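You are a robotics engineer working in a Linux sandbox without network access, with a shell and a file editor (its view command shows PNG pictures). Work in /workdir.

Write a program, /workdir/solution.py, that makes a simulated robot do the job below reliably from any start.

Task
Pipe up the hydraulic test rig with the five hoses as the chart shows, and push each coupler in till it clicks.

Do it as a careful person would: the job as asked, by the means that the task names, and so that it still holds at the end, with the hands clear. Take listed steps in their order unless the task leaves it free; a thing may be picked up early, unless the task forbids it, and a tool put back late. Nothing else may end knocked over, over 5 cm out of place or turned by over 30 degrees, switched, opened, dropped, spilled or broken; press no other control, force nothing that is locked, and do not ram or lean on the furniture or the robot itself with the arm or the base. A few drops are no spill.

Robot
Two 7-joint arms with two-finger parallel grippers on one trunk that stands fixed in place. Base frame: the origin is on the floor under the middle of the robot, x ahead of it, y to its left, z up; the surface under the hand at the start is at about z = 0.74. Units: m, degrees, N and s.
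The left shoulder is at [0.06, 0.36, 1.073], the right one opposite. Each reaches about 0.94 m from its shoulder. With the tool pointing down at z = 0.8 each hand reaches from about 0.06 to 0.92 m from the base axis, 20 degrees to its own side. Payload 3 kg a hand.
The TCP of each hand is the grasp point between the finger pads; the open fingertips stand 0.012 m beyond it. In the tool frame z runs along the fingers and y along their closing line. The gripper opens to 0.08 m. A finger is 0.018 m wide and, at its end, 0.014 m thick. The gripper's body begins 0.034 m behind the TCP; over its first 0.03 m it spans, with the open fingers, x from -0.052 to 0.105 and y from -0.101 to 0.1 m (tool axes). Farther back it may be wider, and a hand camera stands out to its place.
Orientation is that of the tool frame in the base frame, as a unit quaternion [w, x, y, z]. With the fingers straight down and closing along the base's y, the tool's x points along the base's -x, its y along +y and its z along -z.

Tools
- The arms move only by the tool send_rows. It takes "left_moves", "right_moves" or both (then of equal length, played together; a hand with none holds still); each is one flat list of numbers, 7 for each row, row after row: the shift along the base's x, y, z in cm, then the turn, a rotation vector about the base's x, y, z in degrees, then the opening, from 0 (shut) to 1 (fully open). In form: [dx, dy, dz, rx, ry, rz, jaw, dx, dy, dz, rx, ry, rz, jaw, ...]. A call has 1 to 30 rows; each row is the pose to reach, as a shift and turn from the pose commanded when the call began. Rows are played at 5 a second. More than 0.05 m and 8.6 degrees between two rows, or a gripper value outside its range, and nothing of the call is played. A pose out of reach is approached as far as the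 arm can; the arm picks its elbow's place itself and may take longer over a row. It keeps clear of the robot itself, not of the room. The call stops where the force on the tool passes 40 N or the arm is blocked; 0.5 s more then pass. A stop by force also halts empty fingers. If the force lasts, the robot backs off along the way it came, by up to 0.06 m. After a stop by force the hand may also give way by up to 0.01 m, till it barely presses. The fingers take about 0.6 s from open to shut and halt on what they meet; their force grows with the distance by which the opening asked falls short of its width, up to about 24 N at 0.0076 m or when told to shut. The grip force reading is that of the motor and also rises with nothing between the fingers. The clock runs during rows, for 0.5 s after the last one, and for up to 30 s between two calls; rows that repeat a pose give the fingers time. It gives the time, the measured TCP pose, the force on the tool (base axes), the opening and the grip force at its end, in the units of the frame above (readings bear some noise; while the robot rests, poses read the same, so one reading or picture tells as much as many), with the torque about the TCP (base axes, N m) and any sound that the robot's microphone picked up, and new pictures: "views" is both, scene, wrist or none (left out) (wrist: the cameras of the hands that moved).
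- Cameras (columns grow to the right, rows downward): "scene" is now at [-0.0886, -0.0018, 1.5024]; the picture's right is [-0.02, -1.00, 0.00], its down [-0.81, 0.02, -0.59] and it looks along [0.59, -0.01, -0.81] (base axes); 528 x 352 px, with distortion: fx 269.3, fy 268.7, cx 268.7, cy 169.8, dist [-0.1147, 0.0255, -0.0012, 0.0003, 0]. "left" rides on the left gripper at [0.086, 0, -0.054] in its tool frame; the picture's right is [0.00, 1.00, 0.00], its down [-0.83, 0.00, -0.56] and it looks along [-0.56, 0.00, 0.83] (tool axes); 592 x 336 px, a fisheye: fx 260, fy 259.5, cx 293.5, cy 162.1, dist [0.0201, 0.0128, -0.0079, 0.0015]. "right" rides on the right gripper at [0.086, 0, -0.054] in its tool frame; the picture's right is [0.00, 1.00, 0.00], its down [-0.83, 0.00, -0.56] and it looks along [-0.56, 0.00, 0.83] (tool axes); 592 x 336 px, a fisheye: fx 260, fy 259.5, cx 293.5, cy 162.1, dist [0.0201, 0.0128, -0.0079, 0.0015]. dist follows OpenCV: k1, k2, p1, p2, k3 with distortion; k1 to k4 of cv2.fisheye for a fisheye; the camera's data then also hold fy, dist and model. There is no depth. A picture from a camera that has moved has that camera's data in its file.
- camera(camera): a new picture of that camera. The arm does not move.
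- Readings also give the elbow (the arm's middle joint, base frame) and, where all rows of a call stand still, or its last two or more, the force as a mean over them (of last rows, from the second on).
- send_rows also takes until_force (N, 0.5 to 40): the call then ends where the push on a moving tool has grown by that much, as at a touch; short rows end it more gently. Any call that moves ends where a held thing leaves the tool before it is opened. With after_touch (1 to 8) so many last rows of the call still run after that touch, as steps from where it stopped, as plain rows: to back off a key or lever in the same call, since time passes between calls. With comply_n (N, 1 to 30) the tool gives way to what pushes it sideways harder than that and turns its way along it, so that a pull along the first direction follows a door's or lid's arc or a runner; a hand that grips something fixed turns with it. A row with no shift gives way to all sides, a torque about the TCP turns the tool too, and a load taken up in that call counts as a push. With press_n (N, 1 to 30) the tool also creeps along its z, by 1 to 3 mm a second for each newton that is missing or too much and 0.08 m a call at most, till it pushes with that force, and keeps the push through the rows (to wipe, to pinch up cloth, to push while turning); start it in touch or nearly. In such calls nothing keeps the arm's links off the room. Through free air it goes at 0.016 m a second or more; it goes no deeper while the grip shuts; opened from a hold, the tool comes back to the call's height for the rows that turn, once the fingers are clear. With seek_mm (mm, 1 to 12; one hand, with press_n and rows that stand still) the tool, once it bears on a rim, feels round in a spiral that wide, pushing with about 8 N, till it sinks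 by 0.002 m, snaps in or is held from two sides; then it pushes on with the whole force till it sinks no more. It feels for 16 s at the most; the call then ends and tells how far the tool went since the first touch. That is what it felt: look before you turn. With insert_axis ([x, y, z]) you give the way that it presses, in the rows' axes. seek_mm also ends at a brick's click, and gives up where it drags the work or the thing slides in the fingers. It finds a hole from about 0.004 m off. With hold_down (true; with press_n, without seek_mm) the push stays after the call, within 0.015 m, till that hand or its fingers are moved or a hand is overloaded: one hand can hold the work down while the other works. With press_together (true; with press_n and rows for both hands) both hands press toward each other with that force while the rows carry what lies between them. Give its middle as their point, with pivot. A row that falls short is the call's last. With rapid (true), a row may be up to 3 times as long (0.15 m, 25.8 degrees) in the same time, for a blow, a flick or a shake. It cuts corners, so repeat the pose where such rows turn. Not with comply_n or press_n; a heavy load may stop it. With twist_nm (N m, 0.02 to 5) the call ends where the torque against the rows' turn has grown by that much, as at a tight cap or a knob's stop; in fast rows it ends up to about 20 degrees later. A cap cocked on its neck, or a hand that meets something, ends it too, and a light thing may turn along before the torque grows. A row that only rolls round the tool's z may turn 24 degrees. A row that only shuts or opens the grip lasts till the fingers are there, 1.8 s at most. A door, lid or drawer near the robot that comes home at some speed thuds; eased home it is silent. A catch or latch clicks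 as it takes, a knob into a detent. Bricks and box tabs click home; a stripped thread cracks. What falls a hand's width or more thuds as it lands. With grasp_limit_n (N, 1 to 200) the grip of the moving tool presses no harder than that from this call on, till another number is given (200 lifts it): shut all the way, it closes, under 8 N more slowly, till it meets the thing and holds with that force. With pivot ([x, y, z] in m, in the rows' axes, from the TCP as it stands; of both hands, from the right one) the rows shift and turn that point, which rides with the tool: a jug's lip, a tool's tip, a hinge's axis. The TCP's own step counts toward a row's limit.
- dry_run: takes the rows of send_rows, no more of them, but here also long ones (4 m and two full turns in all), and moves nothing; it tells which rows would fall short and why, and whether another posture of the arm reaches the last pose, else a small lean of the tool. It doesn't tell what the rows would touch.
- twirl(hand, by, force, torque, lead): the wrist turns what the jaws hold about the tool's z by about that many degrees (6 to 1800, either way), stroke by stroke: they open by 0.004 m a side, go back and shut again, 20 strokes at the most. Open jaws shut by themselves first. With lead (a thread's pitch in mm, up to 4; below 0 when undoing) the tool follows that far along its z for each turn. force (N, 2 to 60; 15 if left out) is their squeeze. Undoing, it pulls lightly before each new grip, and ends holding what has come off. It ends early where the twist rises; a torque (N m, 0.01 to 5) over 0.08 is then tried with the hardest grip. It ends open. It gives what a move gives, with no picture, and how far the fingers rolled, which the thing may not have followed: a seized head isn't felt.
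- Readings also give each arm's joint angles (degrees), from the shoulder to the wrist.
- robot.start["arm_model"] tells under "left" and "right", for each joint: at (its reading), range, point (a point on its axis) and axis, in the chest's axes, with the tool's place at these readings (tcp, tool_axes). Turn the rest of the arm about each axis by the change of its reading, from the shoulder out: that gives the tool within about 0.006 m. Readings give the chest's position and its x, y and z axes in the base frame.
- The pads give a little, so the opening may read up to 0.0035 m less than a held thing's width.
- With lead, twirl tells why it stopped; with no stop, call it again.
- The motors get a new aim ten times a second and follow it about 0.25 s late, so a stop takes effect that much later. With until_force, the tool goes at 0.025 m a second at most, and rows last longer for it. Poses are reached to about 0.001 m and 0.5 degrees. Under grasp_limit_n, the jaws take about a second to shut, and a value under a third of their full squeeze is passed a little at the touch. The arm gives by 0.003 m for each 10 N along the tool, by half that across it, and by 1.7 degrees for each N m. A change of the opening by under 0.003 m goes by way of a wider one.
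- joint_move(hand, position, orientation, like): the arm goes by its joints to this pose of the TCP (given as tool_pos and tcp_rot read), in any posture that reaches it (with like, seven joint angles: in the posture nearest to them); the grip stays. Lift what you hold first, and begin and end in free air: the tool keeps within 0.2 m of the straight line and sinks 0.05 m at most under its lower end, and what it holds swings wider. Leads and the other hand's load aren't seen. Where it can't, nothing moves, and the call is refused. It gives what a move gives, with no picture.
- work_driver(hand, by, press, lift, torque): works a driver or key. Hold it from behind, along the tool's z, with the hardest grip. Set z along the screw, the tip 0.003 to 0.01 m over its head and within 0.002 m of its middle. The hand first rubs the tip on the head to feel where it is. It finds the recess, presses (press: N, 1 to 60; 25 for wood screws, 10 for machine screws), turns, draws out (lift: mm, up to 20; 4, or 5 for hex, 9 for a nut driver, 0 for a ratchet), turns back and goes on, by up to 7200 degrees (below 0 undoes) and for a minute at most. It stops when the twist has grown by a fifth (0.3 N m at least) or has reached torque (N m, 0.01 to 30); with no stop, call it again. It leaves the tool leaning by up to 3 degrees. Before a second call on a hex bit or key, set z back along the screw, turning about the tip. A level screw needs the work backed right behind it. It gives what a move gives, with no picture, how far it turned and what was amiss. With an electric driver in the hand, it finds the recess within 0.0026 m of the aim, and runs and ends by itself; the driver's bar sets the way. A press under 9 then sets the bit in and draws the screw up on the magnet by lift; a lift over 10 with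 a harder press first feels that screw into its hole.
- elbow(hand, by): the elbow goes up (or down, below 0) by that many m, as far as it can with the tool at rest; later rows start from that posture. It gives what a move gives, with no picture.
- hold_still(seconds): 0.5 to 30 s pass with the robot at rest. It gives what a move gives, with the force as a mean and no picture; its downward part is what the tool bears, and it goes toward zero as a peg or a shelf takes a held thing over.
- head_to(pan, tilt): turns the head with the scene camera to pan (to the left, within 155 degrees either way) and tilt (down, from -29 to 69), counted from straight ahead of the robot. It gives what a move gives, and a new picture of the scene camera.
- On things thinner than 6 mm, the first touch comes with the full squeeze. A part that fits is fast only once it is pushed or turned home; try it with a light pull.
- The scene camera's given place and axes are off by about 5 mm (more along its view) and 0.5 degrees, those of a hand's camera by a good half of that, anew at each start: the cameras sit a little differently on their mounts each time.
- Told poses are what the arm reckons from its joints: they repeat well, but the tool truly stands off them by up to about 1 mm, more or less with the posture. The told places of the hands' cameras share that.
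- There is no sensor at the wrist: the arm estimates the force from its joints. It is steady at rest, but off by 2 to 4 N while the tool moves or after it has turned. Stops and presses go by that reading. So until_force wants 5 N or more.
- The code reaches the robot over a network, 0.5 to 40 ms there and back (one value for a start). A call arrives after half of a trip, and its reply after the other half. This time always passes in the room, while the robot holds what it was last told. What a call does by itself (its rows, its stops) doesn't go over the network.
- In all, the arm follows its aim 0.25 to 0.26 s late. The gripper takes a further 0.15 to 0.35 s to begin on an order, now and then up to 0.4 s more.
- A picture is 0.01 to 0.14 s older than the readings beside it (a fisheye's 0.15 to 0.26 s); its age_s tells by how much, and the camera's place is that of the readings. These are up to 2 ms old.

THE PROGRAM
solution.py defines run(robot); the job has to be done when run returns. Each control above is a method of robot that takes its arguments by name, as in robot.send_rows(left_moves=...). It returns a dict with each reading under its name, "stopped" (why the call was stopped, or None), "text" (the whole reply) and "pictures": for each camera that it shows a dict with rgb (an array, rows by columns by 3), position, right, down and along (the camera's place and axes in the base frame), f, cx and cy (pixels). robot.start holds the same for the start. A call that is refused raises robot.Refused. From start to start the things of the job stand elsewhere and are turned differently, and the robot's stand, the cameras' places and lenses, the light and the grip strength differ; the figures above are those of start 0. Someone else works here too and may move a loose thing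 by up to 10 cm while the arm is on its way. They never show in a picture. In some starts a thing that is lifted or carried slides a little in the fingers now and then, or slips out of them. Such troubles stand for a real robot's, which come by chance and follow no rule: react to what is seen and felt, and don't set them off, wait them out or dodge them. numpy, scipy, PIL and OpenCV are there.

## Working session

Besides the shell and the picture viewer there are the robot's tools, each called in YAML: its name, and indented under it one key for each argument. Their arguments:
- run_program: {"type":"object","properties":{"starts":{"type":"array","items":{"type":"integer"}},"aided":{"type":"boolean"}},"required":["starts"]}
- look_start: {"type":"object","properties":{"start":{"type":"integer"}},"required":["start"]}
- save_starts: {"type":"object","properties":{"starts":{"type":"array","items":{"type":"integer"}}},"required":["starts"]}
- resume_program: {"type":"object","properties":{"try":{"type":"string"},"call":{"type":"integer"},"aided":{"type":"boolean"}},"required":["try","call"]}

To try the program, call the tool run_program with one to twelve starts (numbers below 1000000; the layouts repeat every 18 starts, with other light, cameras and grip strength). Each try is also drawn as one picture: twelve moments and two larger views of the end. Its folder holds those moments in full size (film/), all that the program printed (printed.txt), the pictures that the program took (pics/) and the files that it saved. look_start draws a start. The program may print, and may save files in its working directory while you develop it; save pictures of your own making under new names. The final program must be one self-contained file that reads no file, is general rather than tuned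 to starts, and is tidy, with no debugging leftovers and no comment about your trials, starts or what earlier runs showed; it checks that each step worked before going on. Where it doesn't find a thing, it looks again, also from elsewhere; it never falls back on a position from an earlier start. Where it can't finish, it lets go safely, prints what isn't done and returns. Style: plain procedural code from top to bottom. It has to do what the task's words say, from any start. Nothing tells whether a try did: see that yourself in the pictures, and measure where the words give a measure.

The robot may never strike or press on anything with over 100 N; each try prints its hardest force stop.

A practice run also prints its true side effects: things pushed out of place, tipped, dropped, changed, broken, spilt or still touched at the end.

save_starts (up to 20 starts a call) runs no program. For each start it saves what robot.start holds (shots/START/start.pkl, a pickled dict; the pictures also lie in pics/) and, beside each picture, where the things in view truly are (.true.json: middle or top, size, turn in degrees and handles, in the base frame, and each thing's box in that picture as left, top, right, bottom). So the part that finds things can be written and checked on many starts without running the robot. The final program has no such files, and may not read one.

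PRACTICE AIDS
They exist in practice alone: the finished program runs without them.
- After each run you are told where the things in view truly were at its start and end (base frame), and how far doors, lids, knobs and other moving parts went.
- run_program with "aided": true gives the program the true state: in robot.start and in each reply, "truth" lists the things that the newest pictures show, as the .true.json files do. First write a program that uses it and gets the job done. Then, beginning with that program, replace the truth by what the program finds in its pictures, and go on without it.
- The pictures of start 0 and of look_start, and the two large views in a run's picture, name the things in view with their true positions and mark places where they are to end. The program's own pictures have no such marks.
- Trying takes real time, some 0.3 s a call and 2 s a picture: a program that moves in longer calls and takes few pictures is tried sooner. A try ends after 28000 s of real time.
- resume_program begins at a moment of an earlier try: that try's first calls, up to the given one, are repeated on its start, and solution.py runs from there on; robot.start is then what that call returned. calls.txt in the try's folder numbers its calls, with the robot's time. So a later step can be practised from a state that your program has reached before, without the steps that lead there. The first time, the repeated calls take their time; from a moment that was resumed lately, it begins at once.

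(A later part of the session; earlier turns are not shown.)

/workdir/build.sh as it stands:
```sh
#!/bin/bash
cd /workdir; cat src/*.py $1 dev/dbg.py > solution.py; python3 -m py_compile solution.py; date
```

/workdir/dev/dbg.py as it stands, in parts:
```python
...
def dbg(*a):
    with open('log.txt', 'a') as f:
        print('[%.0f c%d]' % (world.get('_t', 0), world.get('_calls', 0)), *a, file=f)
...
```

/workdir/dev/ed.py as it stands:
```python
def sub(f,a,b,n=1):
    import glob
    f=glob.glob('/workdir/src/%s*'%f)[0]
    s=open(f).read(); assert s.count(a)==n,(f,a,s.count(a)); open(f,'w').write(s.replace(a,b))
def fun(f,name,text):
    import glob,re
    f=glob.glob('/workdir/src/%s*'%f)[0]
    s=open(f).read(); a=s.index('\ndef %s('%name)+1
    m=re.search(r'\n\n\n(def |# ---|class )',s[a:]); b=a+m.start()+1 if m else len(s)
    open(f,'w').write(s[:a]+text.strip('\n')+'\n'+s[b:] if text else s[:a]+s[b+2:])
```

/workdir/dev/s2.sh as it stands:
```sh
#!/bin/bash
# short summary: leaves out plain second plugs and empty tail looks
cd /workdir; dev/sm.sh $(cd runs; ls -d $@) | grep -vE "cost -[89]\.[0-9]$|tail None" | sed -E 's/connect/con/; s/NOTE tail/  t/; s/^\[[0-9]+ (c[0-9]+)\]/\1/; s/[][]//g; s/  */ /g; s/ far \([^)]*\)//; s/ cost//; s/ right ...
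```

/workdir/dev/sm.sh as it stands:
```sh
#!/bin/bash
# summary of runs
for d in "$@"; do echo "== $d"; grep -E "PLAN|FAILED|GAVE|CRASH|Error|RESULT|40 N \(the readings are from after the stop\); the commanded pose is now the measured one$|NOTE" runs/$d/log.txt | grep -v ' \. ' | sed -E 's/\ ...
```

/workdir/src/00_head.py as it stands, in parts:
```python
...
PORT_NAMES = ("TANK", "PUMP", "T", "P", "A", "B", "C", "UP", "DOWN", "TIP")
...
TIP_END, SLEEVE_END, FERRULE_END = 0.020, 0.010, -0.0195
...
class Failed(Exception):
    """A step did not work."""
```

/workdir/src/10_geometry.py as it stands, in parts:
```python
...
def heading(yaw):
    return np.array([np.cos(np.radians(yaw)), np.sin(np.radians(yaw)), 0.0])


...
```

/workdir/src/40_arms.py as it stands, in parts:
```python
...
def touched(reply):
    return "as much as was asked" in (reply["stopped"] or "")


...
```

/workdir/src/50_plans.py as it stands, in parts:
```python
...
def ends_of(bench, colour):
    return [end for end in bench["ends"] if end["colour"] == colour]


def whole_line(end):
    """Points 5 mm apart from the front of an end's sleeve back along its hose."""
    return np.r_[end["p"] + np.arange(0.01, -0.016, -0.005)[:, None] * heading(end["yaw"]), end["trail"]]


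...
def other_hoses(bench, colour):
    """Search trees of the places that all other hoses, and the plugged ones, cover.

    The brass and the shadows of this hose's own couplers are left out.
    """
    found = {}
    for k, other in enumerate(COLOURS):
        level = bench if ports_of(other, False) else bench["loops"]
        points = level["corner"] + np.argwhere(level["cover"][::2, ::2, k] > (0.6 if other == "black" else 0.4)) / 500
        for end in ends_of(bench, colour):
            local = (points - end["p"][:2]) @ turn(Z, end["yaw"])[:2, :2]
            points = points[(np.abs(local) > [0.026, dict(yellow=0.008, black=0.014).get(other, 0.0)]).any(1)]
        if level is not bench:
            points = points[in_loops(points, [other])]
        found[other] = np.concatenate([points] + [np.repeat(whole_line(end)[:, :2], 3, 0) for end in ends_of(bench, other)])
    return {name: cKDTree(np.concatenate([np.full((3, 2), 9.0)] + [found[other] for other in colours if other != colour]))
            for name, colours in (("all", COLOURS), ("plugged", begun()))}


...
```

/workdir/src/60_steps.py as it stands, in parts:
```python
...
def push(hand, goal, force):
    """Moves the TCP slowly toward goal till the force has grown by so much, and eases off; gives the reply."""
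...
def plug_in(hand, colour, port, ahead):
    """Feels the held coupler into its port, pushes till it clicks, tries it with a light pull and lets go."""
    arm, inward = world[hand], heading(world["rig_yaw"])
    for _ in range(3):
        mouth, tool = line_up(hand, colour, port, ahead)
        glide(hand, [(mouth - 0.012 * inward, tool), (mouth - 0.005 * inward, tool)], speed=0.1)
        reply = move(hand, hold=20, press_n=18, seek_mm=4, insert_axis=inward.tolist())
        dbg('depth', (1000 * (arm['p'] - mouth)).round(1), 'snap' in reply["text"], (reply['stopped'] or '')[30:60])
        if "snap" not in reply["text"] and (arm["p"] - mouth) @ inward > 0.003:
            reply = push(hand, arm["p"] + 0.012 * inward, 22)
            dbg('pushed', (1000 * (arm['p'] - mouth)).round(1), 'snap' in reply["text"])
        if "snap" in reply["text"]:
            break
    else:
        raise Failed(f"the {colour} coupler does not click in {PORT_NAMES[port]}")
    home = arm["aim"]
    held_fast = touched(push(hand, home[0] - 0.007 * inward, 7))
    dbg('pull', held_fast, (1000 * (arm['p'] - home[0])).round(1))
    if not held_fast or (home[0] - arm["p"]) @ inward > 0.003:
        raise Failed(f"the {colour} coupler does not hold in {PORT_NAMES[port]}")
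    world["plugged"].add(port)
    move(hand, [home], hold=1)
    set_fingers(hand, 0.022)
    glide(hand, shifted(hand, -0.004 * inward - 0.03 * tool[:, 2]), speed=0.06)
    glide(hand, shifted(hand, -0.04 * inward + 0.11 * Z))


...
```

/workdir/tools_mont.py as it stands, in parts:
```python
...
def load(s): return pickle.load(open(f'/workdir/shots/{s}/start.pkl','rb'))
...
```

```bash
cd /workdir && grep -h " pull " runs/0{1,2}*/log.txt | awk '{ $1="";$2=""; print }' | sed 's/[][]//g' | awk '{print $2, int($3*2-0.5)/2}' | sort | uniq -c | sort -k2,2 -k3,3n; grep -l "heard: pop" runs/*/log.txt; grep -c "does not hold" runs/*/log.txt | grep -v ":0"; sed -n 152,156p runs/023_start36/calls.txt | cut -c1-600
```

```text
      2 False -0.5
      6 False 0
      1 True -5
      9 True -2
     36 True -1.5
     73 True -1
    157 True -0.5
    127 True 0
runs/012_start0/log.txt
runs/012_start1/log.txt
runs/012_start11/log.txt
runs/013_start1/log.txt
runs/021_start14/log.txt
runs/023_start36/log.txt
runs/023_start36/log.txt:1
152 323.7 s send_rows
153 325.0 s send_rows
154 326.5 s send_rows
155 327.6 s send_rows
156 331.0 s send_rows
```

```bash
cd /workdir && grep -n -B10 -A2 "came down on something" runs/023_start41/log.txt | cut -c1-230 | head -60; grep -n -B12 -A1 "does not lie" runs/023_start44/log.txt | cut -c1-200
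```

```text
281-[297 c170]   option blue connect [-0.154  0.023] -99.0 left 2 cost -8.5
282-[297 c170] PLAN 38 connect left blue [-0.154  0.023] T far [-0.154  0.023] cost -8.5
283-[301 c171]    . joint r [-99.9, -449.5, 280.3] F [2.2, -1.7, 0.5] w 0.0 28.5 q -8 -6 -2 132 -2 64 -9 
284-[303 c172]    . joint l [-153.2, 28.1, 128.4] F [3.5, -1.6, 2.9] w 0.0 28.3 q 11 14 27 138 6 24 -67 
285-[304 c173]    . send_ l [-153.3, 27.6, 59.1] F [1.0, -1.7, 2.4] w 0.025 0.1 q 15 25 22 137 -1 15 -64 
286-[304 c174] pic 40 close_blue left
287-[304 c174] fit blue [-4.7  1.3 -0.  -0.9 -0.2  2.9] sharp 1.99 tone 0.94 0.78
288-[306 c175]    . send_ l [-151.2, 32.0, 29.6] F [1.2, -4.0, 2.4] w 0.025 0.1 q 17 30 19 136 -2 11 -61 
289-[308 c176]    . send_ l [-151.4, 31.4, 18.9] F [1.0, 1.6, 2.5] w 0.025 0.0 q 18 31 18 135 -2 10 -61 STOP stopped in row 7 (left hand): the force on the tool changed by as much as was asked; the commanded pose now lies on the r
290-[309 c177]    . send_ l [-151.0, 31.2, 18.7] F [-1.4, 0.5, -0.4] w 0.025 0.0 q 18 31 18 135 -3 10 -61 STOP stopped in row 2 (left hand): the force on the tool changed by as much as was asked; the commanded pose now lies on the
291:[309 c177] FAILED the fingers came down on something
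292-[311 c178]    . send_ l [-161.3, 31.1, 168.9] F [-1.2, 1.4, -3.4] w 0.025 0.0 q 8 7 30 140 10 29 -66 
293-[313 c179]    . joint l [-80.2, 260.5, 260.3] F [-0.8, -1.7, -3.4] w 0.025 0.1 q 6 5 4 120 4 76 9 
--
299-[316 c183]   option blue connect [-0.154  0.022] -96.0 right 2 cost -5.9
300-[316 c183] PLAN 41 connect right blue [-0.154  0.022] T far [-0.154  0.022] cost -5.9
301-[319 c184]    . joint l [-100.1, 500.1, 280.4] F [-0.5, 1.2, -3.7] w 0.0 31.9 q -7 -5 -10 130 -4 64 -14 
302-[323 c185]    . joint r [-153.2, 27.9, 128.8] F [3.7, -0.9, 1.8] w 0.0 28.0 q 106 46 -64 117 41 57 115 
303-[324 c186]    . send_ r [-153.3, 27.4, 58.6] F [3.7, -0.2, 1.5] w 0.025 0.1 q 100 51 -55 116 47 51 113 
304-[324 c187] pic 43 close_blue right
305-[324 c187] fit blue [-4.2  3.2 -0.  -0.2 -0.1  0.4] sharp 1.98 tone 0.95 0.79
306-[325 c188]    . send_ r [-149.6, 31.5, 29.3] F [3.4, -1.9, 0.2] w 0.025 0.0 q 98 55 -53 113 50 50 111 
307-[327 c189]    . send_ r [-149.6, 30.8, 19.1] F [-1.1, 0.9, 0.3] w 0.025 0.2 q 97 56 -51 113 51 49 111 STOP stopped in row 7 (right hand): the force on the tool changed by as much as was asked; the commanded pose now lies on th
308-[328 c190]    . send_ r [-149.1, 31.3, 18.9] F [0.9, -0.6, 0.4] w 0.025 0.0 q 97 56 -51 113 51 49 111 STOP stopped in row 3 (right hand): the force on the tool changed by as much as was asked; the commanded pose now lies on th
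309:[328 c190] FAILED the fingers came down on something
310-[330 c191]    . send_ r [-159.9, 32.2, 169.6] F [1.6, -0.8, -1.4] w 0.025 0.0 q 112 45 -71 117 41 62 115 
311-[334 c192]    . joint r [-80.2, -260.3, 260.3] F [0.5, 0.4, -0.3] w 0.025 0.0 q 11 6 0 119 4 77 9 
--
317-[337 c196]   option blue connect [-0.154  0.021] -99.0 left 2 cost -5.3
318-[337 c196] PLAN 44 connect left blue [-0.154  0.021] T far [-0.154  0.021] cost -5.3
319-[340 c197]    . joint r [-99.5, -450.1, 280.0] F [-0.4, -2.0, 1.8] w 0.0 31.6 q -9 -6 -1 132 -2 64 -9 
320-[343 c198]    . joint l [-152.6, 25.7, 129.0] F [0.3, 2.3, -0.3] w 0.0 31.8 q 10 15 28 138 4 25 -66 
321-[344 c199]    . send_ l [-153.7, 26.1, 58.5] F [-1.1, -0.2, -0.8] w 0.025 0.0 q 14 26 23 137 -2 15 -63 
322-[344 c200] pic 46 close_blue left
323-[344 c200] fit blue [-7.5  0.8 -0.  -2.4  0.1  2.8] sharp 2.00 tone 0.95 0.77
324-[345 c201]    . send_ l [-151.5, 33.4, 30.5] F [1.0, 1.5, -0.5] w 0.025 0.0 q 16 30 20 136 -3 11 -61 
325-[347 c202]    . send_ l [-150.8, 33.2, 19.7] F [-2.4, -1.5, 1.6] w 0.025 0.0 q 16 31 19 136 -3 10 -61 STOP stopped in row 7 (left hand): the force on the tool changed by as much as was asked; the commanded pose now lies on the
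326-[349 c203]    . send_ l [-151.0, 33.1, 19.6] F [0.9, 0.3, -0.5] w 0.025 0.0 q 17 31 19 136 -4 9 -60 STOP stopped in row 3 (left hand): the force on the tool changed by as much as was asked; the commanded pose now lies on the r
327:[349 c203] FAILED the fingers came down on something
328-[351 c204]    . send_ l [-161.3, 33.3, 168.6] F [1.0, 0.8, -0.3] w 0.025 0.0 q 6 7 32 140 10 28 -67 
329-[353 c205]    . joint l [-79.8, 260.3, 259.9] F [0.6, -0.7, -4.2] w 0.025 0.1 q 6 6 5 120 4 77 9 
--
336-[357 c209]   option blue relay [-0.154  0.023] -96.0 left None cost 0.4
337-[357 c209] PLAN 47 connect right blue [-0.154  0.023] T far [-0.154  0.023] cost -2.9
338-[361 c210]    . joint l [-100.3, 498.9, 280.4] F [-0.4, -0.1, -3.5] w 0.0 31.8 q -8 -5 -9 130 -4 64 -14 
339-[365 c211]    . joint r [-152.8, 27.1, 128.8] F [1.1, 0.5, -0.4] w 0.0 32.2 q 106 45 -64 117 41 57 115 
340-[366 c212]    . send_ r [-152.4, 27.6, 59.2] F [0.5, 0.3, 0.7] w 0.025 0.0 q 101 52 -56 116 48 52 112 
341-[366 c213] pic 49 close_blue right
342-[366 c213] fit blue [-3.5  2.4 -0.  -0.1 -0.4 -0. ] sharp 2.01 tone 0.95 0.79
343-[368 c214]    . send_ r [-150.6, 30.8, 29.4] F [1.3, -0.3, 1.4] w 0.025 0.1 q 98 54 -52 114 50 50 112 
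344-[370 c215]    . send_ r [-150.1, 30.1, 19.6] F [0.3, 0.5, 0.7] w 0.025 0.2 q 97 55 -51 113 50 49 112 STOP stopped in row 7 (right hand): the force on the tool changed by as much as was asked; the commanded pose now lies on the
345-[371 c216]    . send_ r [-149.9, 30.1, 19.6] F [-0.9, -0.6, 0.0] w 0.025 0.1 q 97 55 -51 113 50 49 112 STOP stopped in row 3 (right hand): the force on the tool changed by as much as was asked; the commanded pose now lies on t
346:[371 c216] FAILED the fingers came down on something
347-[373 c217]    . send_ r [-160.0, 29.6, 169.2] F [-1.3, -2.3, -2.7] w 0.025 0.1 q 112 46 -72 117 42 63 114 
348-[377 c218]    . joint r [-80.3, -260.2, 260.0] F [-1.6, -1.1, -0.1] w 0.025 0.0 q 13 6 -2 119 5 76 9 
282-[338 c191]    . joint l [-100.0, 500.3, 280.3] F [0.9, -2.8, 5.8] w 0.0 22.7 q -28 -5 -2 131 -6 64 -27 
283-[343 c192]    . joint r [-191.4, -134.5, 258.7] F [3.0, -2.6, 1.8] w 0.0 23.4 q 150 36 -104 137 30 61 97 
284-[344 c193]    . joint r [-191.9, -134.3, 129.2] F [3.5, -1.9, 2.4] w 0.0 22.2 q 130 37 -76 141 41 44 93 
285-[345 c194]    . send_ r [-191.6, -134.0, 59.0] F [1.2, -3.1, 2.2] w 0.033 0.1 q 117 41 -60 139 50 37 90 
286-[345 c195] pic 40 close_green right
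287-[345 c195] fit green [ 8.7  0.3 -0.  -2.6  1.6 -6.2] sharp 1.42 tone 0.67 0.52
288-[347 c196]    . send_ r [-188.0, -141.2, 59.0] F [1.4, -2.4, 2.7] w 0.033 0.0 q 117 41 -60 139 50 37 88 
289-[347 c197] pic 41 close_green right
290-[347 c197] fit green [ 0.3 -1.   0.  -3.1  1.7 -5.2] sharp 1.44 tone 0.69 0.56
291-[348 c198]    . send_ r [-188.0, -141.1, 59.0] F [1.4, -2.1, 2.3] w 0.033 0.1 q 117 41 -60 139 50 37 88 
292-[348 c199] pic 42 close_green right
293-[348 c199] fit green [ 0.  -1.  -0.  -6.3  1.9 -8.7] sharp 1.47 tone 0.68 0.57
294:[348 c199] FAILED the green coupler does not lie where it did
295-[350 c200]    . send_ r [-197.7, -141.1, 168.8] F [1.7, -2.3, 0.9] w 0.033 0.0 q 140 35 -88 142 36 48 96 
--
303-[358 c205] PLAN 43 connect right green [-0.191 -0.138] DOWN far [-0.16   0.001] cost 5.2
304-[362 c206]    . joint l [-99.6, 499.6, 280.6] F [0.3, -0.8, 6.4] w 0.0 22.9 q -26 -6 -3 131 -6 63 -26 
305-[366 c207]    . joint r [-192.1, -133.4, 128.5] F [2.7, -2.8, 2.4] w 0.0 22.9 q 130 36 -76 141 41 44 94 
306-[367 c208]    . send_ r [-193.1, -133.0, 59.0] F [3.0, -1.7, 1.4] w 0.033 0.0 q 117 40 -59 139 49 37 90 
307-[367 c209] pic 45 close_green right
308-[367 c209] fit green [ 9.5  0.7  0.  -1.1  1.5 -5.4] sharp 1.41 tone 0.67 0.52
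309-[368 c210]    . send_ r [-188.6, -141.0, 59.0] F [1.6, -3.4, 1.4] w 0.033 0.0 q 116 40 -60 139 49 36 88 
310-[368 c211] pic 46 close_green right
311-[368 c211] fit green [ 0.3 -1.2 -0.  -6.1  1.7 -8.9] sharp 1.45 tone 0.70 0.60
312-[370 c212]    . send_ r [-188.6, -140.9, 59.0] F [1.7, -3.5, 1.3] w 0.033 0.1 q 116 40 -60 139 49 36 88 
313-[370 c213] pic 47 close_green right
314-[370 c213] fit green [-0.2 -0.  -0.  -1.   2.1 -3.1] sharp 1.43 tone 0.69 0.55
315:[370 c213] FAILED the green coupler does not lie where it did
316-[372 c214]    . send_ r [-198.2, -140.8, 169.1] F [2.4, -1.8, 0.7] w 0.033 0.1 q 140 34 -88 142 36 48 96 
```

```bash
cd /workdir && cat > tmp/m.py <<'E'
import pickle,sys,cv2,numpy as np,glob
ims=[]
for a in sys.argv[1:]:
    r,s,n=a.split('/')
    f=glob.glob('runs/%03d_start%s/%03d_*.pkl'%(int(r),s,int(n)))[0]
    im=pickle.load(open(f,'rb'))['view']['rgb']
    ims.append(cv2.resize(im[60:330,150:440],None,fx=2.4,fy=2.4,interpolation=cv2.INTER_CUBIC))
cv2.imwrite('tmp/a.png',np.hstack(ims)[...,::-1])
E
python3 tmp/m.py 23/41/40 23/44/41; grep -n "heard: pop" -B6 runs/021_start14/log.txt | cut -c1-220
```

```text
434-[561 c295]    . joint r [-99.5, -450.8, 280.0] F [-1.5, 1.7, 0.2] w 0.0 29.3 q -16 -13 -2 139 -4 63 -16 
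435-[564 c296]    . joint l [-74.5, 106.6, 129.1] F [0.4, -0.4, 0.8] w 0.0 28.8 q 63 14 -26 139 -2 21 46 
436-[566 c297]    . send_ l [-74.9, 105.6, 30.2] F [0.4, -0.4, 1.9] w 0.025 0.1 q 56 30 -17 136 6 9 42 
437-[570 c298]    . send_ l [-74.8, 105.8, 12.7] F [1.3, -1.4, 0.0] w 0.025 0.1 q 54 32 -15 135 6 7 42 STOP stopped in row 16 (left hand): the force on the tool changed by as much as was asked; the commanded pose now lie
438-[570 c298] touch 0.0127
439-[571 c299]    . send_ l [-74.8, 105.8, 12.8] F [0.2, -1.0, -0.6] w 0.002 42.3 q 54 32 -15 135 6 7 42 
440:[576 c300]    . send_ l [-142.6, 46.8, 28.5] F [-0.6, -0.1, -2.7] w 0.002 42.4 q 19 30 22 137 -5 11 -61  heard: pop
```

View /workdir/tmp/a.png

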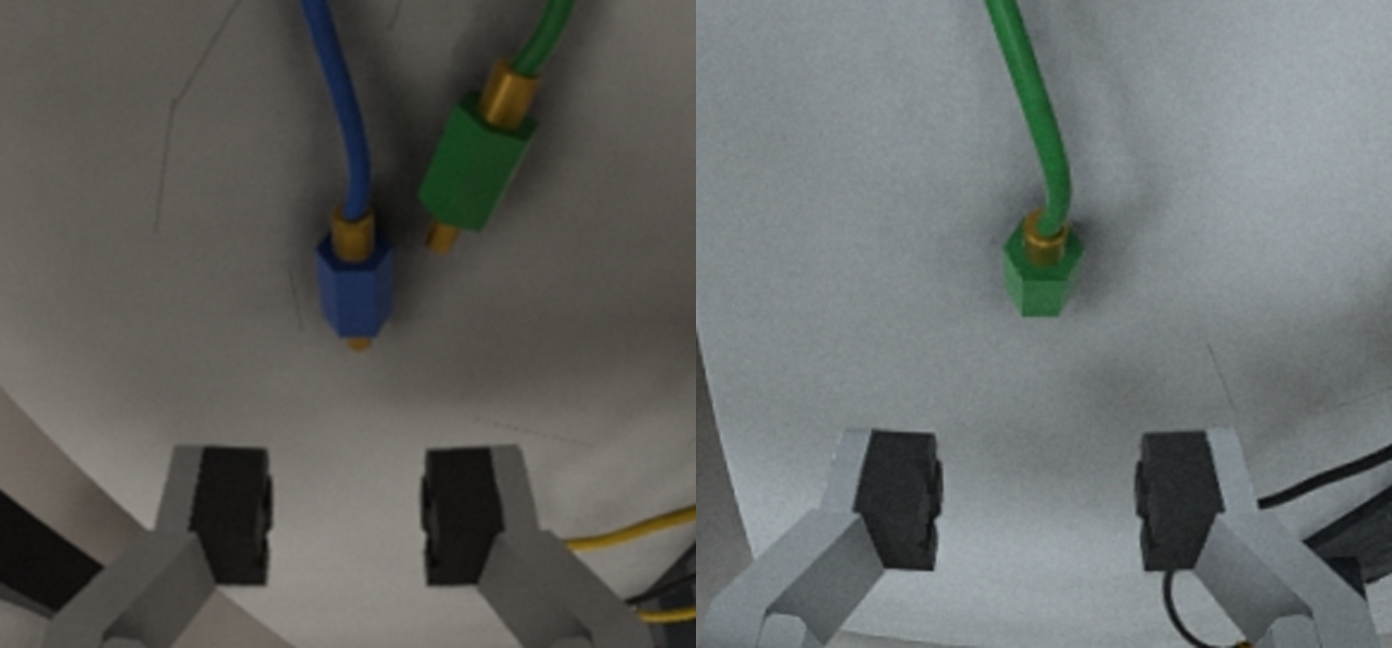

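```bash
cd /workdir && cat > tmp/e.py <<'E'
exec(open('dev/ed.py').read())
sub('50','''        found[other] = np.concatenate([points] + [np.repeat(whole_line(end)[:, :2], 3, 0) for end in ends_of(bench, other)])
''','''        lines = [np.r_[[end["p"] + TIP_END * heading(end["yaw"])], whole_line(end)] for end in ends_of(bench, other)]
        found[other] = np.concatenate([points] + [np.repeat(line[:, :2], 3, 0) for line in lines])
''')
sub('60','''    held_fast = touched(push(hand, home[0] - 0.007 * inward, 7))
    dbg('pull', held_fast, (1000 * (arm['p'] - home[0])).round(1))
    if not held_fast or (home[0] - arm["p"]) @ inward > 0.003:
        raise Failed(f"the {colour} coupler does not hold in {PORT_NAMES[port]}")
''','''    if not touched(push(hand, home[0] - 0.008 * inward, 7)):
        raise Failed(f"the {colour} coupler does not hold in {PORT_NAMES[port]}")
    dbg('pull', (1000 * (arm['p'] - home[0])).round(1))
''')
E
python3 tmp/e.py; grep -h -B3 " pull " runs/023*/log.txt | grep -E "send_" | sed -E 's/.*F \[([-0-9.]+),.*/\1/' | paste - - | awk '{printf "%s>%s ", $1, $2}'; ./build.sh
```

```text
-0.3>-1.3 -0.2>-0.7 -1.3>-5.0 0.2>-1.0 7.0>-6.5 -1.1>-1.3 -1.4>0.5 -1.0>-4.7 -0.3>-2.1 -1.7>-4.2 -0.5>-0.8 0.5>0.1 -1.1>-1.2 -0.1>-3.8 -2.0>-1.2 -0.1>-0.4 -3.1>-3.0 -2.8>-1.9 -0.2>-2.8 -1.5>-2.5 -0.4>-2.6 -0.2>-4.2 -1.3>-1.4 0.9>0.4 -4.2>-3.1 1.1>-3.2 1.0>-2.1 0.5>-2.1 -1.8>-0.3 -2.0>-2.0 -1.4>-1.3 -3.1>-2.9 1.3>-4.4 1.6>-2.3 0.6>0.2 -4.2>-0.2 1.2>-2.0 1.3>-2.8 -2.9>-0.2 0.4>-3.4 -2.9>-1.6 -2.1>-2.5 2.3>-1.1 -1.6>-0.1 0.0>-1.4 0.5>-4.0 -3.0>-4.5 -0.1>-0.8 0.0>0.2 -2.6>-2.3 -1.1>0.0 2.9>-2.0 0.4>-2.4 -5.6>-0.3 -1.0>-1.0 -0.8>-0.7 -1.5>-0.7 0.9>-0.5 -3.4>-1.6 -4.0>-0.6 1.0>-0.7 0.9>-1.8 -4.9>0.8 0.9>-1.4 -1.7>-2.3 1.1>-0.3 -2.4>-0.5 0.4>0.5 3.2>-3.0 0.3>-0.6 6.9>-1.7 -2.7>-2.3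 -2.6>-2.3 -1.3>-2.1 -1.5>-0.9 -2.7>-1.7 -0.4>-1.1 0.3>-3.3 -1.4>-2.5 -0.5>-1.5 2.5>-2.4 0.4>-2.1 2.8>-1.3 -2.3>-2.0 2.2>0.2 2.6>-2.8 0.3>-1.6 -2.0>-2.6 0.4>-0.4 -1.4>-1.0 -1.5>-3.2 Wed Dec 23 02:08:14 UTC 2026
```

run_program:
  starts: [45,46,47,48,49,50,51,52,53]

```text
start 45: the program ran to its end; ended at 481 s after 270 calls; force stops 0; side effects: none; picture: runs/024_start45/film.png
truly, at the start (base frame, m): blue hose middle [0.424, 0.201, 0.744]; blue hose coupler middle [0.42, 0.351, 0.746], turned 55.0 degrees; blue hose coupler middle [0.428, 0.051, 0.746], turned 59.0 degrees; red hose middle [0.592, 0.252, 0.744]; red hose coupler middle [0.658, 0.377, 0.746], turned 27.0 degrees; red hose coupler middle [0.548, 0.119, 0.746], turned 67.0 degrees; yellow hose middle [0.536, -0.251, 0.744]; yellow hose coupler middle [0.54, -0.106, 0.746], turned 59.0 degrees; yellow hose coupler middle [0.532, -0.396, 0.746], turned 50.0 degrees; green hose middle [0.466, 0.082, 0.744]; green hose coupler middle [0.449, 0.236, 0.746], turned 54.0 degrees; green hose coupler middle [0.482, -0.072, 0.746], turned 92.0 degrees; black hose middle [0.503, -0.34, 0.744]; black hose coupler middle [0.473, -0.163, 0.746], turned 75.0 degrees; black hose coupler middle [0.533, -0.518, 0.746], turned 105.0 degrees
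truly, at the end (base frame, m): blue hose middle [0.531, 0.158, 0.777]; blue hose coupler middle [0.6, 0.245, 0.79], turned -127.0 degrees; blue hose coupler middle [0.601, 0.08, 0.79], turned -62.0 degrees; red hose middle [0.53, 0.11, 0.779]; red hose coupler middle [0.6, 0.175, 0.79], turned -170.0 degrees; red hose coupler middle [0.601, 0.043, 0.79], turned 76.0 degrees; yellow hose middle [0.532, -0.078, 0.783]; yellow hose coupler middle [0.601, 0.006, 0.79], turned -130.0 degrees; yellow hose coupler middle [0.6, -0.145, 0.79], turned 55.0 degrees; green hose middle [0.534, -0.129, 0.776]; green hose coupler middle [0.601, -0.031, 0.79], turned 161.0 degrees; green hose coupler middle [0.601, -0.215, 0.79], turned -35.0 degrees; black hose middle [0.533, -0.197, 0.778]; black hose coupler middle [0.601, -0.068, 0.79], turned -90.0 degrees; black hose coupler middle [0.6, -0.32, 0.79], turned -89.0 degrees
All ten couplers are in.

start 46: the program ran to its end; ended at 548 s after 305 calls; force stops 0; side effects: none; picture: runs/024_start46/film.png
truly, at the start (base frame, m): blue hose middle [0.439, 0.352, 0.744]; blue hose coupler middle [0.446, 0.502, 0.746], turned 51.0 degrees; blue hose coupler middle [0.432, 0.202, 0.746], turned 55.0 degrees; red hose middle [0.555, 0.224, 0.744]; red hose coupler middle [0.535, 0.363, 0.746], turned 51.0 degrees; red hose coupler middle [0.575, 0.086, 0.746], turned 65.0 degrees; yellow hose middle [0.604, -0.214, 0.744]; yellow hose coupler middle [0.577, -0.071, 0.746], turned 71.0 degrees; yellow hose coupler middle [0.632, -0.356, 0.746], turned 62.0 degrees; green hose middle [0.58, 0.374, 0.744]; green hose coupler middle [0.586, 0.529, 0.746], turned 46.0 degrees; green hose coupler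 middle [0.573, 0.219, 0.746], turned 83.0 degrees; black hose middle [0.426, -0.016, 0.744]; black hose coupler middle [0.372, 0.155, 0.746], turned 79.0 degrees; black hose coupler middle [0.479, -0.188, 0.746], turned 113.0 degrees; hose chart middle [0.886, 0.018, 0.873], turned -98.0 degrees
truly, at the end (base frame, m): blue hose middle [0.53, 0.257, 0.776]; blue hose coupler middle [0.599, 0.345, 0.79], turned -96.0 degrees; blue hose coupler middle [0.6, 0.18, 0.79], turned -107.0 degrees; red hose middle [0.531, 0.203, 0.779]; red hose coupler middle [0.6, 0.143, 0.79], turned 119.0 degrees; red hose coupler middle [0.6, 0.275, 0.79], turned -113.0 degrees; yellow hose middle [0.533, 0.022, 0.78]; yellow hose coupler middle [0.601, 0.106, 0.791], turned -135.0 degrees; yellow hose coupler middle [0.6, -0.045, 0.79], turned 64.0 degrees; green hose middle [0.533, -0.029, 0.778]; green hose coupler middle [0.601, -0.115, 0.79], turned -114.0 degrees; green hose coupler middle [0.601, 0.069, 0.79], turned 100.0 degrees; black hose middle [0.535, -0.098, 0.776]; black hose coupler middle [0.601, -0.22, 0.79], turned 91.0 degrees; black hose coupler middle [0.601, 0.032, 0.79], turned 90.0 degrees; hose chart middle [0.886, 0.018, 0.873], turned -98.0 degrees
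All ten couplers are in.

start 47: the program ran to its end; ended at 579 s after 308 calls; force stops 0; side effects: none; picture: runs/024_start47/film.png
truly, at the start (base frame, m): blue hose middle [0.573, 0.388, 0.744]; blue hose coupler middle [0.549, 0.536, 0.746], turned 82.0 degrees; blue hose coupler middle [0.597, 0.24, 0.746], turned 115.0 degrees; red hose middle [0.494, 0.227, 0.744]; red hose coupler middle [0.569, 0.346, 0.751], turned 12.0 degrees; red hose coupler middle [0.432, 0.102, 0.746], turned 101.0 degrees; yellow hose middle [0.603, -0.142, 0.744]; yellow hose coupler middle [0.567, -0.002, 0.746], turned 75.0 degrees; yellow hose coupler middle [0.639, -0.282, 0.746], turned 66.0 degrees; green hose middle [0.527, 0.276, 0.745]; green hose coupler middle [0.543, 0.43, 0.746], turned 150.0 degrees; green hose coupler middle [0.507, 0.121, 0.746], turned -29.0 degrees; black hose middle [0.573, -0.062, 0.744]; black hose coupler middle [0.602, 0.115, 0.746], turned 56.0 degrees; black hose coupler middle [0.542, -0.24, 0.746], turned 86.0 degrees
truly, at the end (base frame, m): blue hose middle [0.581, 0.256, 0.777]; blue hose coupler middle [0.65, 0.18, 0.79], turned -149.0 degrees; blue hose coupler middle [0.65, 0.345, 0.79], turned 91.0 degrees; red hose middle [0.581, 0.203, 0.778]; red hose coupler middle [0.65, 0.143, 0.79], turned -96.0 degrees; red hose coupler middle [0.65, 0.275, 0.79], turned -67.0 degrees; yellow hose middle [0.582, 0.023, 0.779]; yellow hose coupler middle [0.65, -0.045, 0.79], turned -86.0 degrees; yellow hose coupler middle [0.651, 0.106, 0.79], turned -164.0 degrees; green hose middle [0.582, -0.03, 0.782]; green hose coupler middle [0.651, -0.115, 0.79], turned -83.0 degrees; green hose coupler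 middle [0.651, 0.069, 0.79], turned 93.0 degrees; black hose middle [0.585, -0.097, 0.775]; black hose coupler middle [0.651, 0.032, 0.79], turned -90.0 degrees; black hose coupler middle [0.651, -0.22, 0.79], turned -90.0 degrees; hose chart middle [0.955, 0.014, 0.873], turned -90.0 degrees
All ten couplers are in.

start 48: the program ran to its end; ended at 695 s after 359 calls; force stops 0; side effects: none; picture: runs/024_start48/film.png
truly, at the start (base frame, m): blue hose middle [0.32, 0.189, 0.744]; blue hose coupler middle [0.323, 0.339, 0.746], turned 52.0 degrees; blue hose coupler middle [0.317, 0.039, 0.746], turned 56.0 degrees; red hose middle [0.442, 0.122, 0.744]; red hose coupler middle [0.473, 0.258, 0.746], turned 14.0 degrees; red hose coupler middle [0.411, -0.015, 0.746], turned 125.0 degrees; yellow hose middle [0.484, -0.354, 0.744]; yellow hose coupler middle [0.45, -0.213, 0.746], turned 74.0 degrees; yellow hose coupler middle [0.518, -0.495, 0.746], turned 65.0 degrees; green hose middle [0.423, 0.158, 0.745]; green hose coupler middle [0.393, 0.31, 0.746], turned -176.0 degrees; green hose coupler middle [0.452, 0.006, 0.747], turned -58.0 degrees; black hose middle [0.414, -0.226, 0.744]; black hose coupler middle [0.468, -0.055, 0.746], turned 47.0 degrees; black hose coupler middle [0.359, -0.398, 0.746], turned 78.0 degrees; hose chart middle [0.748, -0.044, 0.873], turned -90.0 degrees
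truly, at the end (base frame, m): blue hose middle [0.43, 0.108, 0.779]; blue hose coupler middle [0.501, 0.03, 0.79], turned 48.0 degrees; blue hose coupler middle [0.5, 0.195, 0.79], turned -107.0 degrees; red hose middle [0.432, 0.054, 0.777]; red hose coupler middle [0.501, -0.007, 0.79], turned 90.0 degrees; red hose coupler middle [0.5, 0.125, 0.79], turned 120.0 degrees; yellow hose middle [0.434, -0.128, 0.776]; yellow hose coupler middle [0.501, -0.044, 0.79], turned 67.0 degrees; yellow hose coupler middle [0.5, -0.195, 0.79], turned 71.0 degrees; green hose middle [0.431, -0.172, 0.783]; green hose coupler middle [0.501, -0.081, 0.79], turned 90.0 degrees; green hose coupler middle [0.5, -0.265, 0.79], turned 90.0 degrees; black hose middle [0.434, -0.247, 0.778]; black hose coupler middle [0.501, -0.118, 0.79], turned -90.0 degrees; black hose coupler middle [0.5, -0.37, 0.79], turned -91.0 degrees; hose chart middle [0.748, -0.044, 0.873], turned -90.0 degrees
All ten couplers are in.

start 49: the program ran to its end; ended at 448 s after 269 calls; force stops 0; side effects: none; picture: runs/024_start49/film.png
truly, at the start (base frame, m): blue hose middle [0.501, 0.182, 0.744]; blue hose coupler middle [0.499, 0.332, 0.746], turned 54.0 degrees; blue hose coupler middle [0.504, 0.032, 0.746], turned 58.0 degrees; red hose middle [0.647, 0.183, 0.744]; red hose coupler middle [0.619, 0.32, 0.746], turned 54.0 degrees; red hose coupler middle [0.674, 0.045, 0.746], turned 68.0 degrees; yellow hose middle [0.674, -0.285, 0.744]; yellow hose coupler middle [0.642, -0.144, 0.746], turned 73.0 degrees; yellow hose coupler middle [0.707, -0.426, 0.746], turned 64.0 degrees; green hose middle [0.533, 0.055, 0.744]; green hose coupler middle [0.591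, 0.199, 0.746], turned 26.0 degrees; green hose coupler middle [0.476, -0.089, 0.746], turned 64.0 degrees; black hose middle [0.512, -0.252, 0.744]; black hose coupler middle [0.554, -0.077, 0.746], turned 48.0 degrees; black hose coupler middle [0.47, -0.427, 0.746], turned 82.0 degrees
truly, at the end (base frame, m): blue hose middle [0.631, 0.157, 0.775]; blue hose coupler middle [0.7, 0.08, 0.79], turned -75.0 degrees; blue hose coupler middle [0.7, 0.245, 0.79], turned 108.0 degrees; red hose middle [0.632, 0.102, 0.777]; red hose coupler middle [0.701, 0.175, 0.79], turned -85.0 degrees; red hose coupler middle [0.701, 0.043, 0.789], turned 142.0 degrees; yellow hose middle [0.632, -0.078, 0.781]; yellow hose coupler middle [0.7, 0.006, 0.79], turned -157.0 degrees; yellow hose coupler middle [0.701, -0.145, 0.79], turned 24.0 degrees; green hose middle [0.631, -0.127, 0.776]; green hose coupler middle [0.7, -0.031, 0.79], turned -103.0 degrees; green hose coupler middle [0.7, -0.215, 0.789], turned -111.0 degrees; black hose middle [0.633, -0.195, 0.775]; black hose coupler middle [0.7, -0.068, 0.79], turned -87.0 degrees; black hose coupler middle [0.7, -0.32, 0.79], turned -91.0 degrees; hose chart middle [0.978, -0.053, 0.873], turned -84.0 degrees
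All ten couplers are in.

start 50: the program ran to its end; ended at 565 s after 309 calls; force stops 0; side effects: none; picture: runs/024_start50/film.png
truly, at the start (base frame, m): blue hose middle [0.428, 0.192, 0.744]; blue hose coupler middle [0.407, 0.341, 0.746], turned 118.0 degrees; blue hose coupler middle [0.434, 0.041, 0.746], turned 108.0 degrees; red hose middle [0.548, 0.157, 0.744]; red hose coupler middle [0.586, 0.29, 0.746], turned 10.0 degrees; red hose coupler middle [0.526, 0.016, 0.746], turned 92.0 degrees; yellow hose middle [0.465, -0.254, 0.744]; yellow hose coupler middle [0.471, -0.109, 0.746], turned 38.0 degrees; yellow hose coupler middle [0.46, -0.399, 0.746], turned 25.0 degrees; green hose middle [0.404, -0.003, 0.744]; green hose coupler middle [0.36, 0.144, 0.746], turned 95.0 degrees; green hose coupler middle [0.424, -0.157, 0.746], turned 81.0 degrees; black hose middle [0.484, -0.425, 0.744]; black hose coupler middle [0.448, -0.249, 0.746], turned 95.0 degrees; black hose coupler middle [0.512, -0.603, 0.746], turned 106.0 degrees
truly, at the end (base frame, m): blue hose middle [0.48, 0.107, 0.776]; blue hose coupler middle [0.549, 0.03, 0.789], turned -50.0 degrees; blue hose coupler middle [0.55, 0.195, 0.79], turned 137.0 degrees; red hose middle [0.482, 0.062, 0.772]; red hose coupler middle [0.551, -0.007, 0.79], turned -87.0 degrees; red hose coupler middle [0.55, 0.125, 0.79], turned 93.0 degrees; yellow hose middle [0.481, -0.122, 0.78]; yellow hose coupler middle [0.551, -0.044, 0.79], turned 90.0 degrees; yellow hose coupler middle [0.55, -0.195, 0.79], turned 91.0 degrees; green hose middle [0.484, -0.179, 0.776]; green hose coupler middle [0.55, -0.265, 0.79], turned -177.0 degrees; green hose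 coupler middle [0.55, -0.081, 0.79], turned 12.0 degrees; black hose middle [0.483, -0.247, 0.778]; black hose coupler middle [0.55, -0.118, 0.79], turned -91.0 degrees; black hose coupler middle [0.55, -0.37, 0.79], turned -90.0 degrees; hose chart middle [0.861, -0.13, 0.873], turned -89.0 degrees
Trying anew: the left hand: stopped in row 10 (left hand): the held thing left the tool
All ten couplers are in.

start 51: the program ran to its end; ended at 489 s after 283 calls; force stops 0; side effects: none; picture: runs/024_start51/film.png
truly, at the start (base frame, m): blue hose middle [0.399, 0.357, 0.744]; blue hose coupler middle [0.417, 0.505, 0.746], turned 47.0 degrees; blue hose coupler middle [0.382, 0.208, 0.746], turned 51.0 degrees; red hose middle [0.518, 0.315, 0.744]; red hose coupler middle [0.542, 0.453, 0.746], turned 33.0 degrees; red hose coupler middle [0.495, 0.177, 0.746], turned 47.0 degrees; yellow hose middle [0.445, -0.139, 0.744]; yellow hose coupler middle [0.46, 0.005, 0.746], turned 55.0 degrees; yellow hose coupler middle [0.431, -0.283, 0.746], turned 45.0 degrees; green hose middle [0.522, 0.145, 0.744]; green hose coupler middle [0.526, 0.299, 0.746], turned 47.0 degrees; green hose coupler middle [0.518, -0.01, 0.746], turned 84.0 degrees; black hose middle [0.385, -0.088, 0.744]; black hose coupler middle [0.393, 0.092, 0.746], turned 60.0 degrees; black hose coupler middle [0.378, -0.268, 0.746], turned 93.0 degrees
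truly, at the end (base frame, m): blue hose middle [0.48, 0.258, 0.779]; blue hose coupler middle [0.551, 0.345, 0.79], turned -30.0 degrees; blue hose coupler middle [0.551, 0.18, 0.79], turned 44.0 degrees; red hose middle [0.481, 0.203, 0.778]; red hose coupler middle [0.551, 0.143, 0.79], turned 78.0 degrees; red hose coupler middle [0.551, 0.275, 0.79], turned 91.0 degrees; yellow hose middle [0.483, 0.022, 0.777]; yellow hose coupler middle [0.551, 0.106, 0.79], turned 38.0 degrees; yellow hose coupler middle [0.55, -0.045, 0.79], turned 158.0 degrees; green hose middle [0.482, -0.03, 0.78]; green hose coupler middle [0.55, -0.115, 0.79], turned 70.0 degrees; green hose coupler middle [0.551, 0.069, 0.79], turned 145.0 degrees; black hose middle [0.483, -0.097, 0.778]; black hose coupler middle [0.55, -0.22, 0.79], turned 89.0 degrees; black hose coupler middle [0.551, 0.032, 0.79], turned 90.0 degrees
All ten couplers are in.

start 52: the program ran to its end; ended at 512 s after 294 calls; force stops 0; side effects: none; picture: runs/024_start52/film.png
truly, at the start (base frame, m): blue hose middle [0.334, 0.054, 0.744]; blue hose coupler middle [0.345, 0.203, 0.746], turned 49.0 degrees; blue hose coupler middle [0.324, -0.096, 0.746], turned 53.0 degrees; red hose middle [0.484, 0.236, 0.744]; red hose coupler middle [0.487, 0.376, 0.746], turned 42.0 degrees; red hose coupler middle [0.48, 0.096, 0.746], turned 55.0 degrees; yellow hose middle [0.487, -0.199, 0.744]; yellow hose coupler middle [0.482, -0.054, 0.746], turned 63.0 degrees; yellow hose coupler middle [0.493, -0.343, 0.746], turned 53.0 degrees; green hose middle [0.438, 0.162, 0.744]; green hose coupler middle [0.412, 0.315, 0.746], turned 58.0 degrees; green hose coupler middle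 [0.464, 0.009, 0.746], turned 95.0 degrees; black hose middle [0.431, -0.215, 0.744]; black hose coupler middle [0.405, -0.037, 0.746], turned 70.0 degrees; black hose coupler middle [0.456, -0.393, 0.746], turned 104.0 degrees; hose chart middle [0.821, -0.113, 0.873], turned -98.0 degrees
truly, at the end (base frame, m): blue hose middle [0.481, 0.157, 0.776]; blue hose coupler middle [0.551, 0.08, 0.79], turned 136.0 degrees; blue hose coupler middle [0.55, 0.245, 0.79], turned -129.0 degrees; red hose middle [0.481, 0.103, 0.779]; red hose coupler middle [0.551, 0.175, 0.79], turned -170.0 degrees; red hose coupler middle [0.551, 0.043, 0.79], turned 156.0 degrees; yellow hose middle [0.482, -0.078, 0.779]; yellow hose coupler middle [0.55, -0.145, 0.79], turned -153.0 degrees; yellow hose coupler middle [0.55, 0.006, 0.79], turned 90.0 degrees; green hose middle [0.48, -0.127, 0.784]; green hose coupler middle [0.55, -0.215, 0.79], turned 91.0 degrees; green hose coupler middle [0.55, -0.031, 0.79], turned 90.0 degrees; black hose middle [0.484, -0.197, 0.778]; black hose coupler middle [0.55, -0.32, 0.79], turned 90.0 degrees; black hose coupler middle [0.55, -0.068, 0.791], turned 89.0 degrees; hose chart middle [0.821, -0.113, 0.873], turned -98.0 degrees
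All ten couplers are in.

start 53: the program ran to its end; ended at 577 s after 316 calls; force stops 0; side effects: none; picture: runs/024_start53/film.png
truly, at the start (base frame, m): blue hose middle [0.479, 0.172, 0.744]; blue hose coupler middle [0.477, 0.322, 0.746], turned 54.0 degrees; blue hose coupler middle [0.481, 0.022, 0.746], turned 58.0 degrees; red hose middle [0.635, 0.068, 0.744]; red hose coupler middle [0.614, 0.207, 0.746], turned 52.0 degrees; red hose coupler middle [0.665, -0.068, 0.746], turned 103.0 degrees; yellow hose middle [0.6, -0.149, 0.744]; yellow hose coupler middle [0.609, -0.004, 0.746], turned 38.0 degrees; yellow hose coupler middle [0.59, -0.293, 0.746], turned 61.0 degrees; green hose middle [0.601, 0.163, 0.744]; green hose coupler middle [0.547, 0.309, 0.746], turned 100.0 degrees; green hose coupler middle [0.659, 0.019, 0.747], turned -61.0 degrees; black hose middle [0.616, -0.212, 0.745]; black hose coupler middle [0.57, -0.038, 0.746], turned -11.0 degrees; black hose coupler middle [0.664, -0.386, 0.746], turned 175.0 degrees
truly, at the end (base frame, m): blue hose middle [0.631, 0.157, 0.777]; blue hose coupler middle [0.701, 0.08, 0.79], turned -68.0 degrees; blue hose coupler middle [0.7, 0.245, 0.79], turned 140.0 degrees; red hose middle [0.632, 0.115, 0.78]; red hose coupler middle [0.701, 0.043, 0.79], turned 91.0 degrees; red hose coupler middle [0.701, 0.175, 0.79], turned 90.0 degrees; yellow hose middle [0.632, -0.077, 0.777]; yellow hose coupler middle [0.7, -0.145, 0.79], turned -88.0 degrees; yellow hose coupler middle [0.701, 0.006, 0.79], turned -87.0 degrees; green hose middle [0.633, -0.129, 0.775]; green hose coupler middle [0.701, -0.031, 0.79], turned 19.0 degrees; green hose coupler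 middle [0.7, -0.215, 0.79], turned -93.0 degrees; black hose middle [0.632, -0.196, 0.78]; black hose coupler middle [0.701, -0.319, 0.789], turned -90.0 degrees; black hose coupler middle [0.7, -0.068, 0.79], turned -102.0 degrees; hose chart middle [0.965, -0.111, 0.873], turned -95.0 degrees
All ten couplers are in.
```

```bash
cd /workdir && grep -ho "heard: .*" runs/02[34]*/log.txt | cut -c1-40 | sort | uniq -c; grep -hE "NOTE (refused|pulled)|CRASH|GAVE" runs/02[34]*/log.txt | cut -c1-120 | head -20; dev/s2.sh 024_start48 024_start50 024_start53
```

```text
      1 heard: pop
    181 heard: snap
      2 heard: thud
== 024_start48
c20 7 con R yellow .007 -.451 UP 6.5
c68 16 rake L red -.099 .027 at -89,75,0 press 8.2
c78 18 con L red -.152 .027 PUMP 7.3
c89 t ((-.14 , -.032), -75, 2.4)
c92 t ((-.145, -.036), -75, 2.4)
c128 28 relay R black -.152 -.353 at -151,-353,71 1.9
c142 30 con R black -.16 -.382 TIP 5.8
c190 39 relay L green -.12 .307 at -119,307,81 11.2
c206 41 con L blue -.193 .081 TANK 3.6
c230 46 relay L blue -.194 .031 at -179,62,71 .2
c268 52 relay L green -.162 -.142 at -162,-142,-54 1.1
c282 54 relay R green -.16 -.14 at -159,-140,-65 1.1
c298 56 relay L green -.033 .041 at -106,1,32 11.3
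c312 58 con R green -.182 .098 DOWN 2.8
c359 RESULT 
== 024_start50
c20 7 con R green -.2 .19 DOWN 6.1
c66 16 rake L blue -.128 .089 at -108,128,0 12.4
c76 18 rake L red -.037 .064 at -25,123,0 press 8.9
c86 20 con L red -.124 .063 PUMP 2.0
c96 t ((-.154, -.043), -93, 2.0)
c132 29 con L blue -.184 .097 TANK 2.1
c140 FAILED the L stop 10 (left hand): the held thing left the tool
c145 32 con L blue -.193 .074 TANK 2.1
c191 41 con R black -.049 -.563 TIP 14.9
c238 50 relay R yellow -.101 -.359 at -101,-358,75 9.4
c253 52 con R yellow -.193 .144 UP 1.8
c263 t ((-.148, .044), 78, 2.9)
c277 57 rake L yellow -.143 .046 at -132,6,0 -3.8
c309 RESULT 
== 024_start53
c21 7 con L blue -.229 .015 TANK 5.8
c45 12 relay L blue -.28 .227 at -246,236,9 -3.5
c81 18 rake R red -.046 -.071 at -35,-41,0 12.5
c92 20 rake R black -.046 -.392 at -37,-353,0 7.2
c103 22 relay L red -.199 -.055 at -206,19,-96 11.2
c117 24 con L red -.173 .012 PUMP 4.0
c141 29 con R green -.066 .004 DOWN 1.1
c165 34 relay L red -.169 -.027 at -129,36,-121 .1
c223 44 con R yellow -.223 -.028 UP 1.9
c269 53 con R black -.248 -.036 TIP 2.1
c316 RESULT 
```

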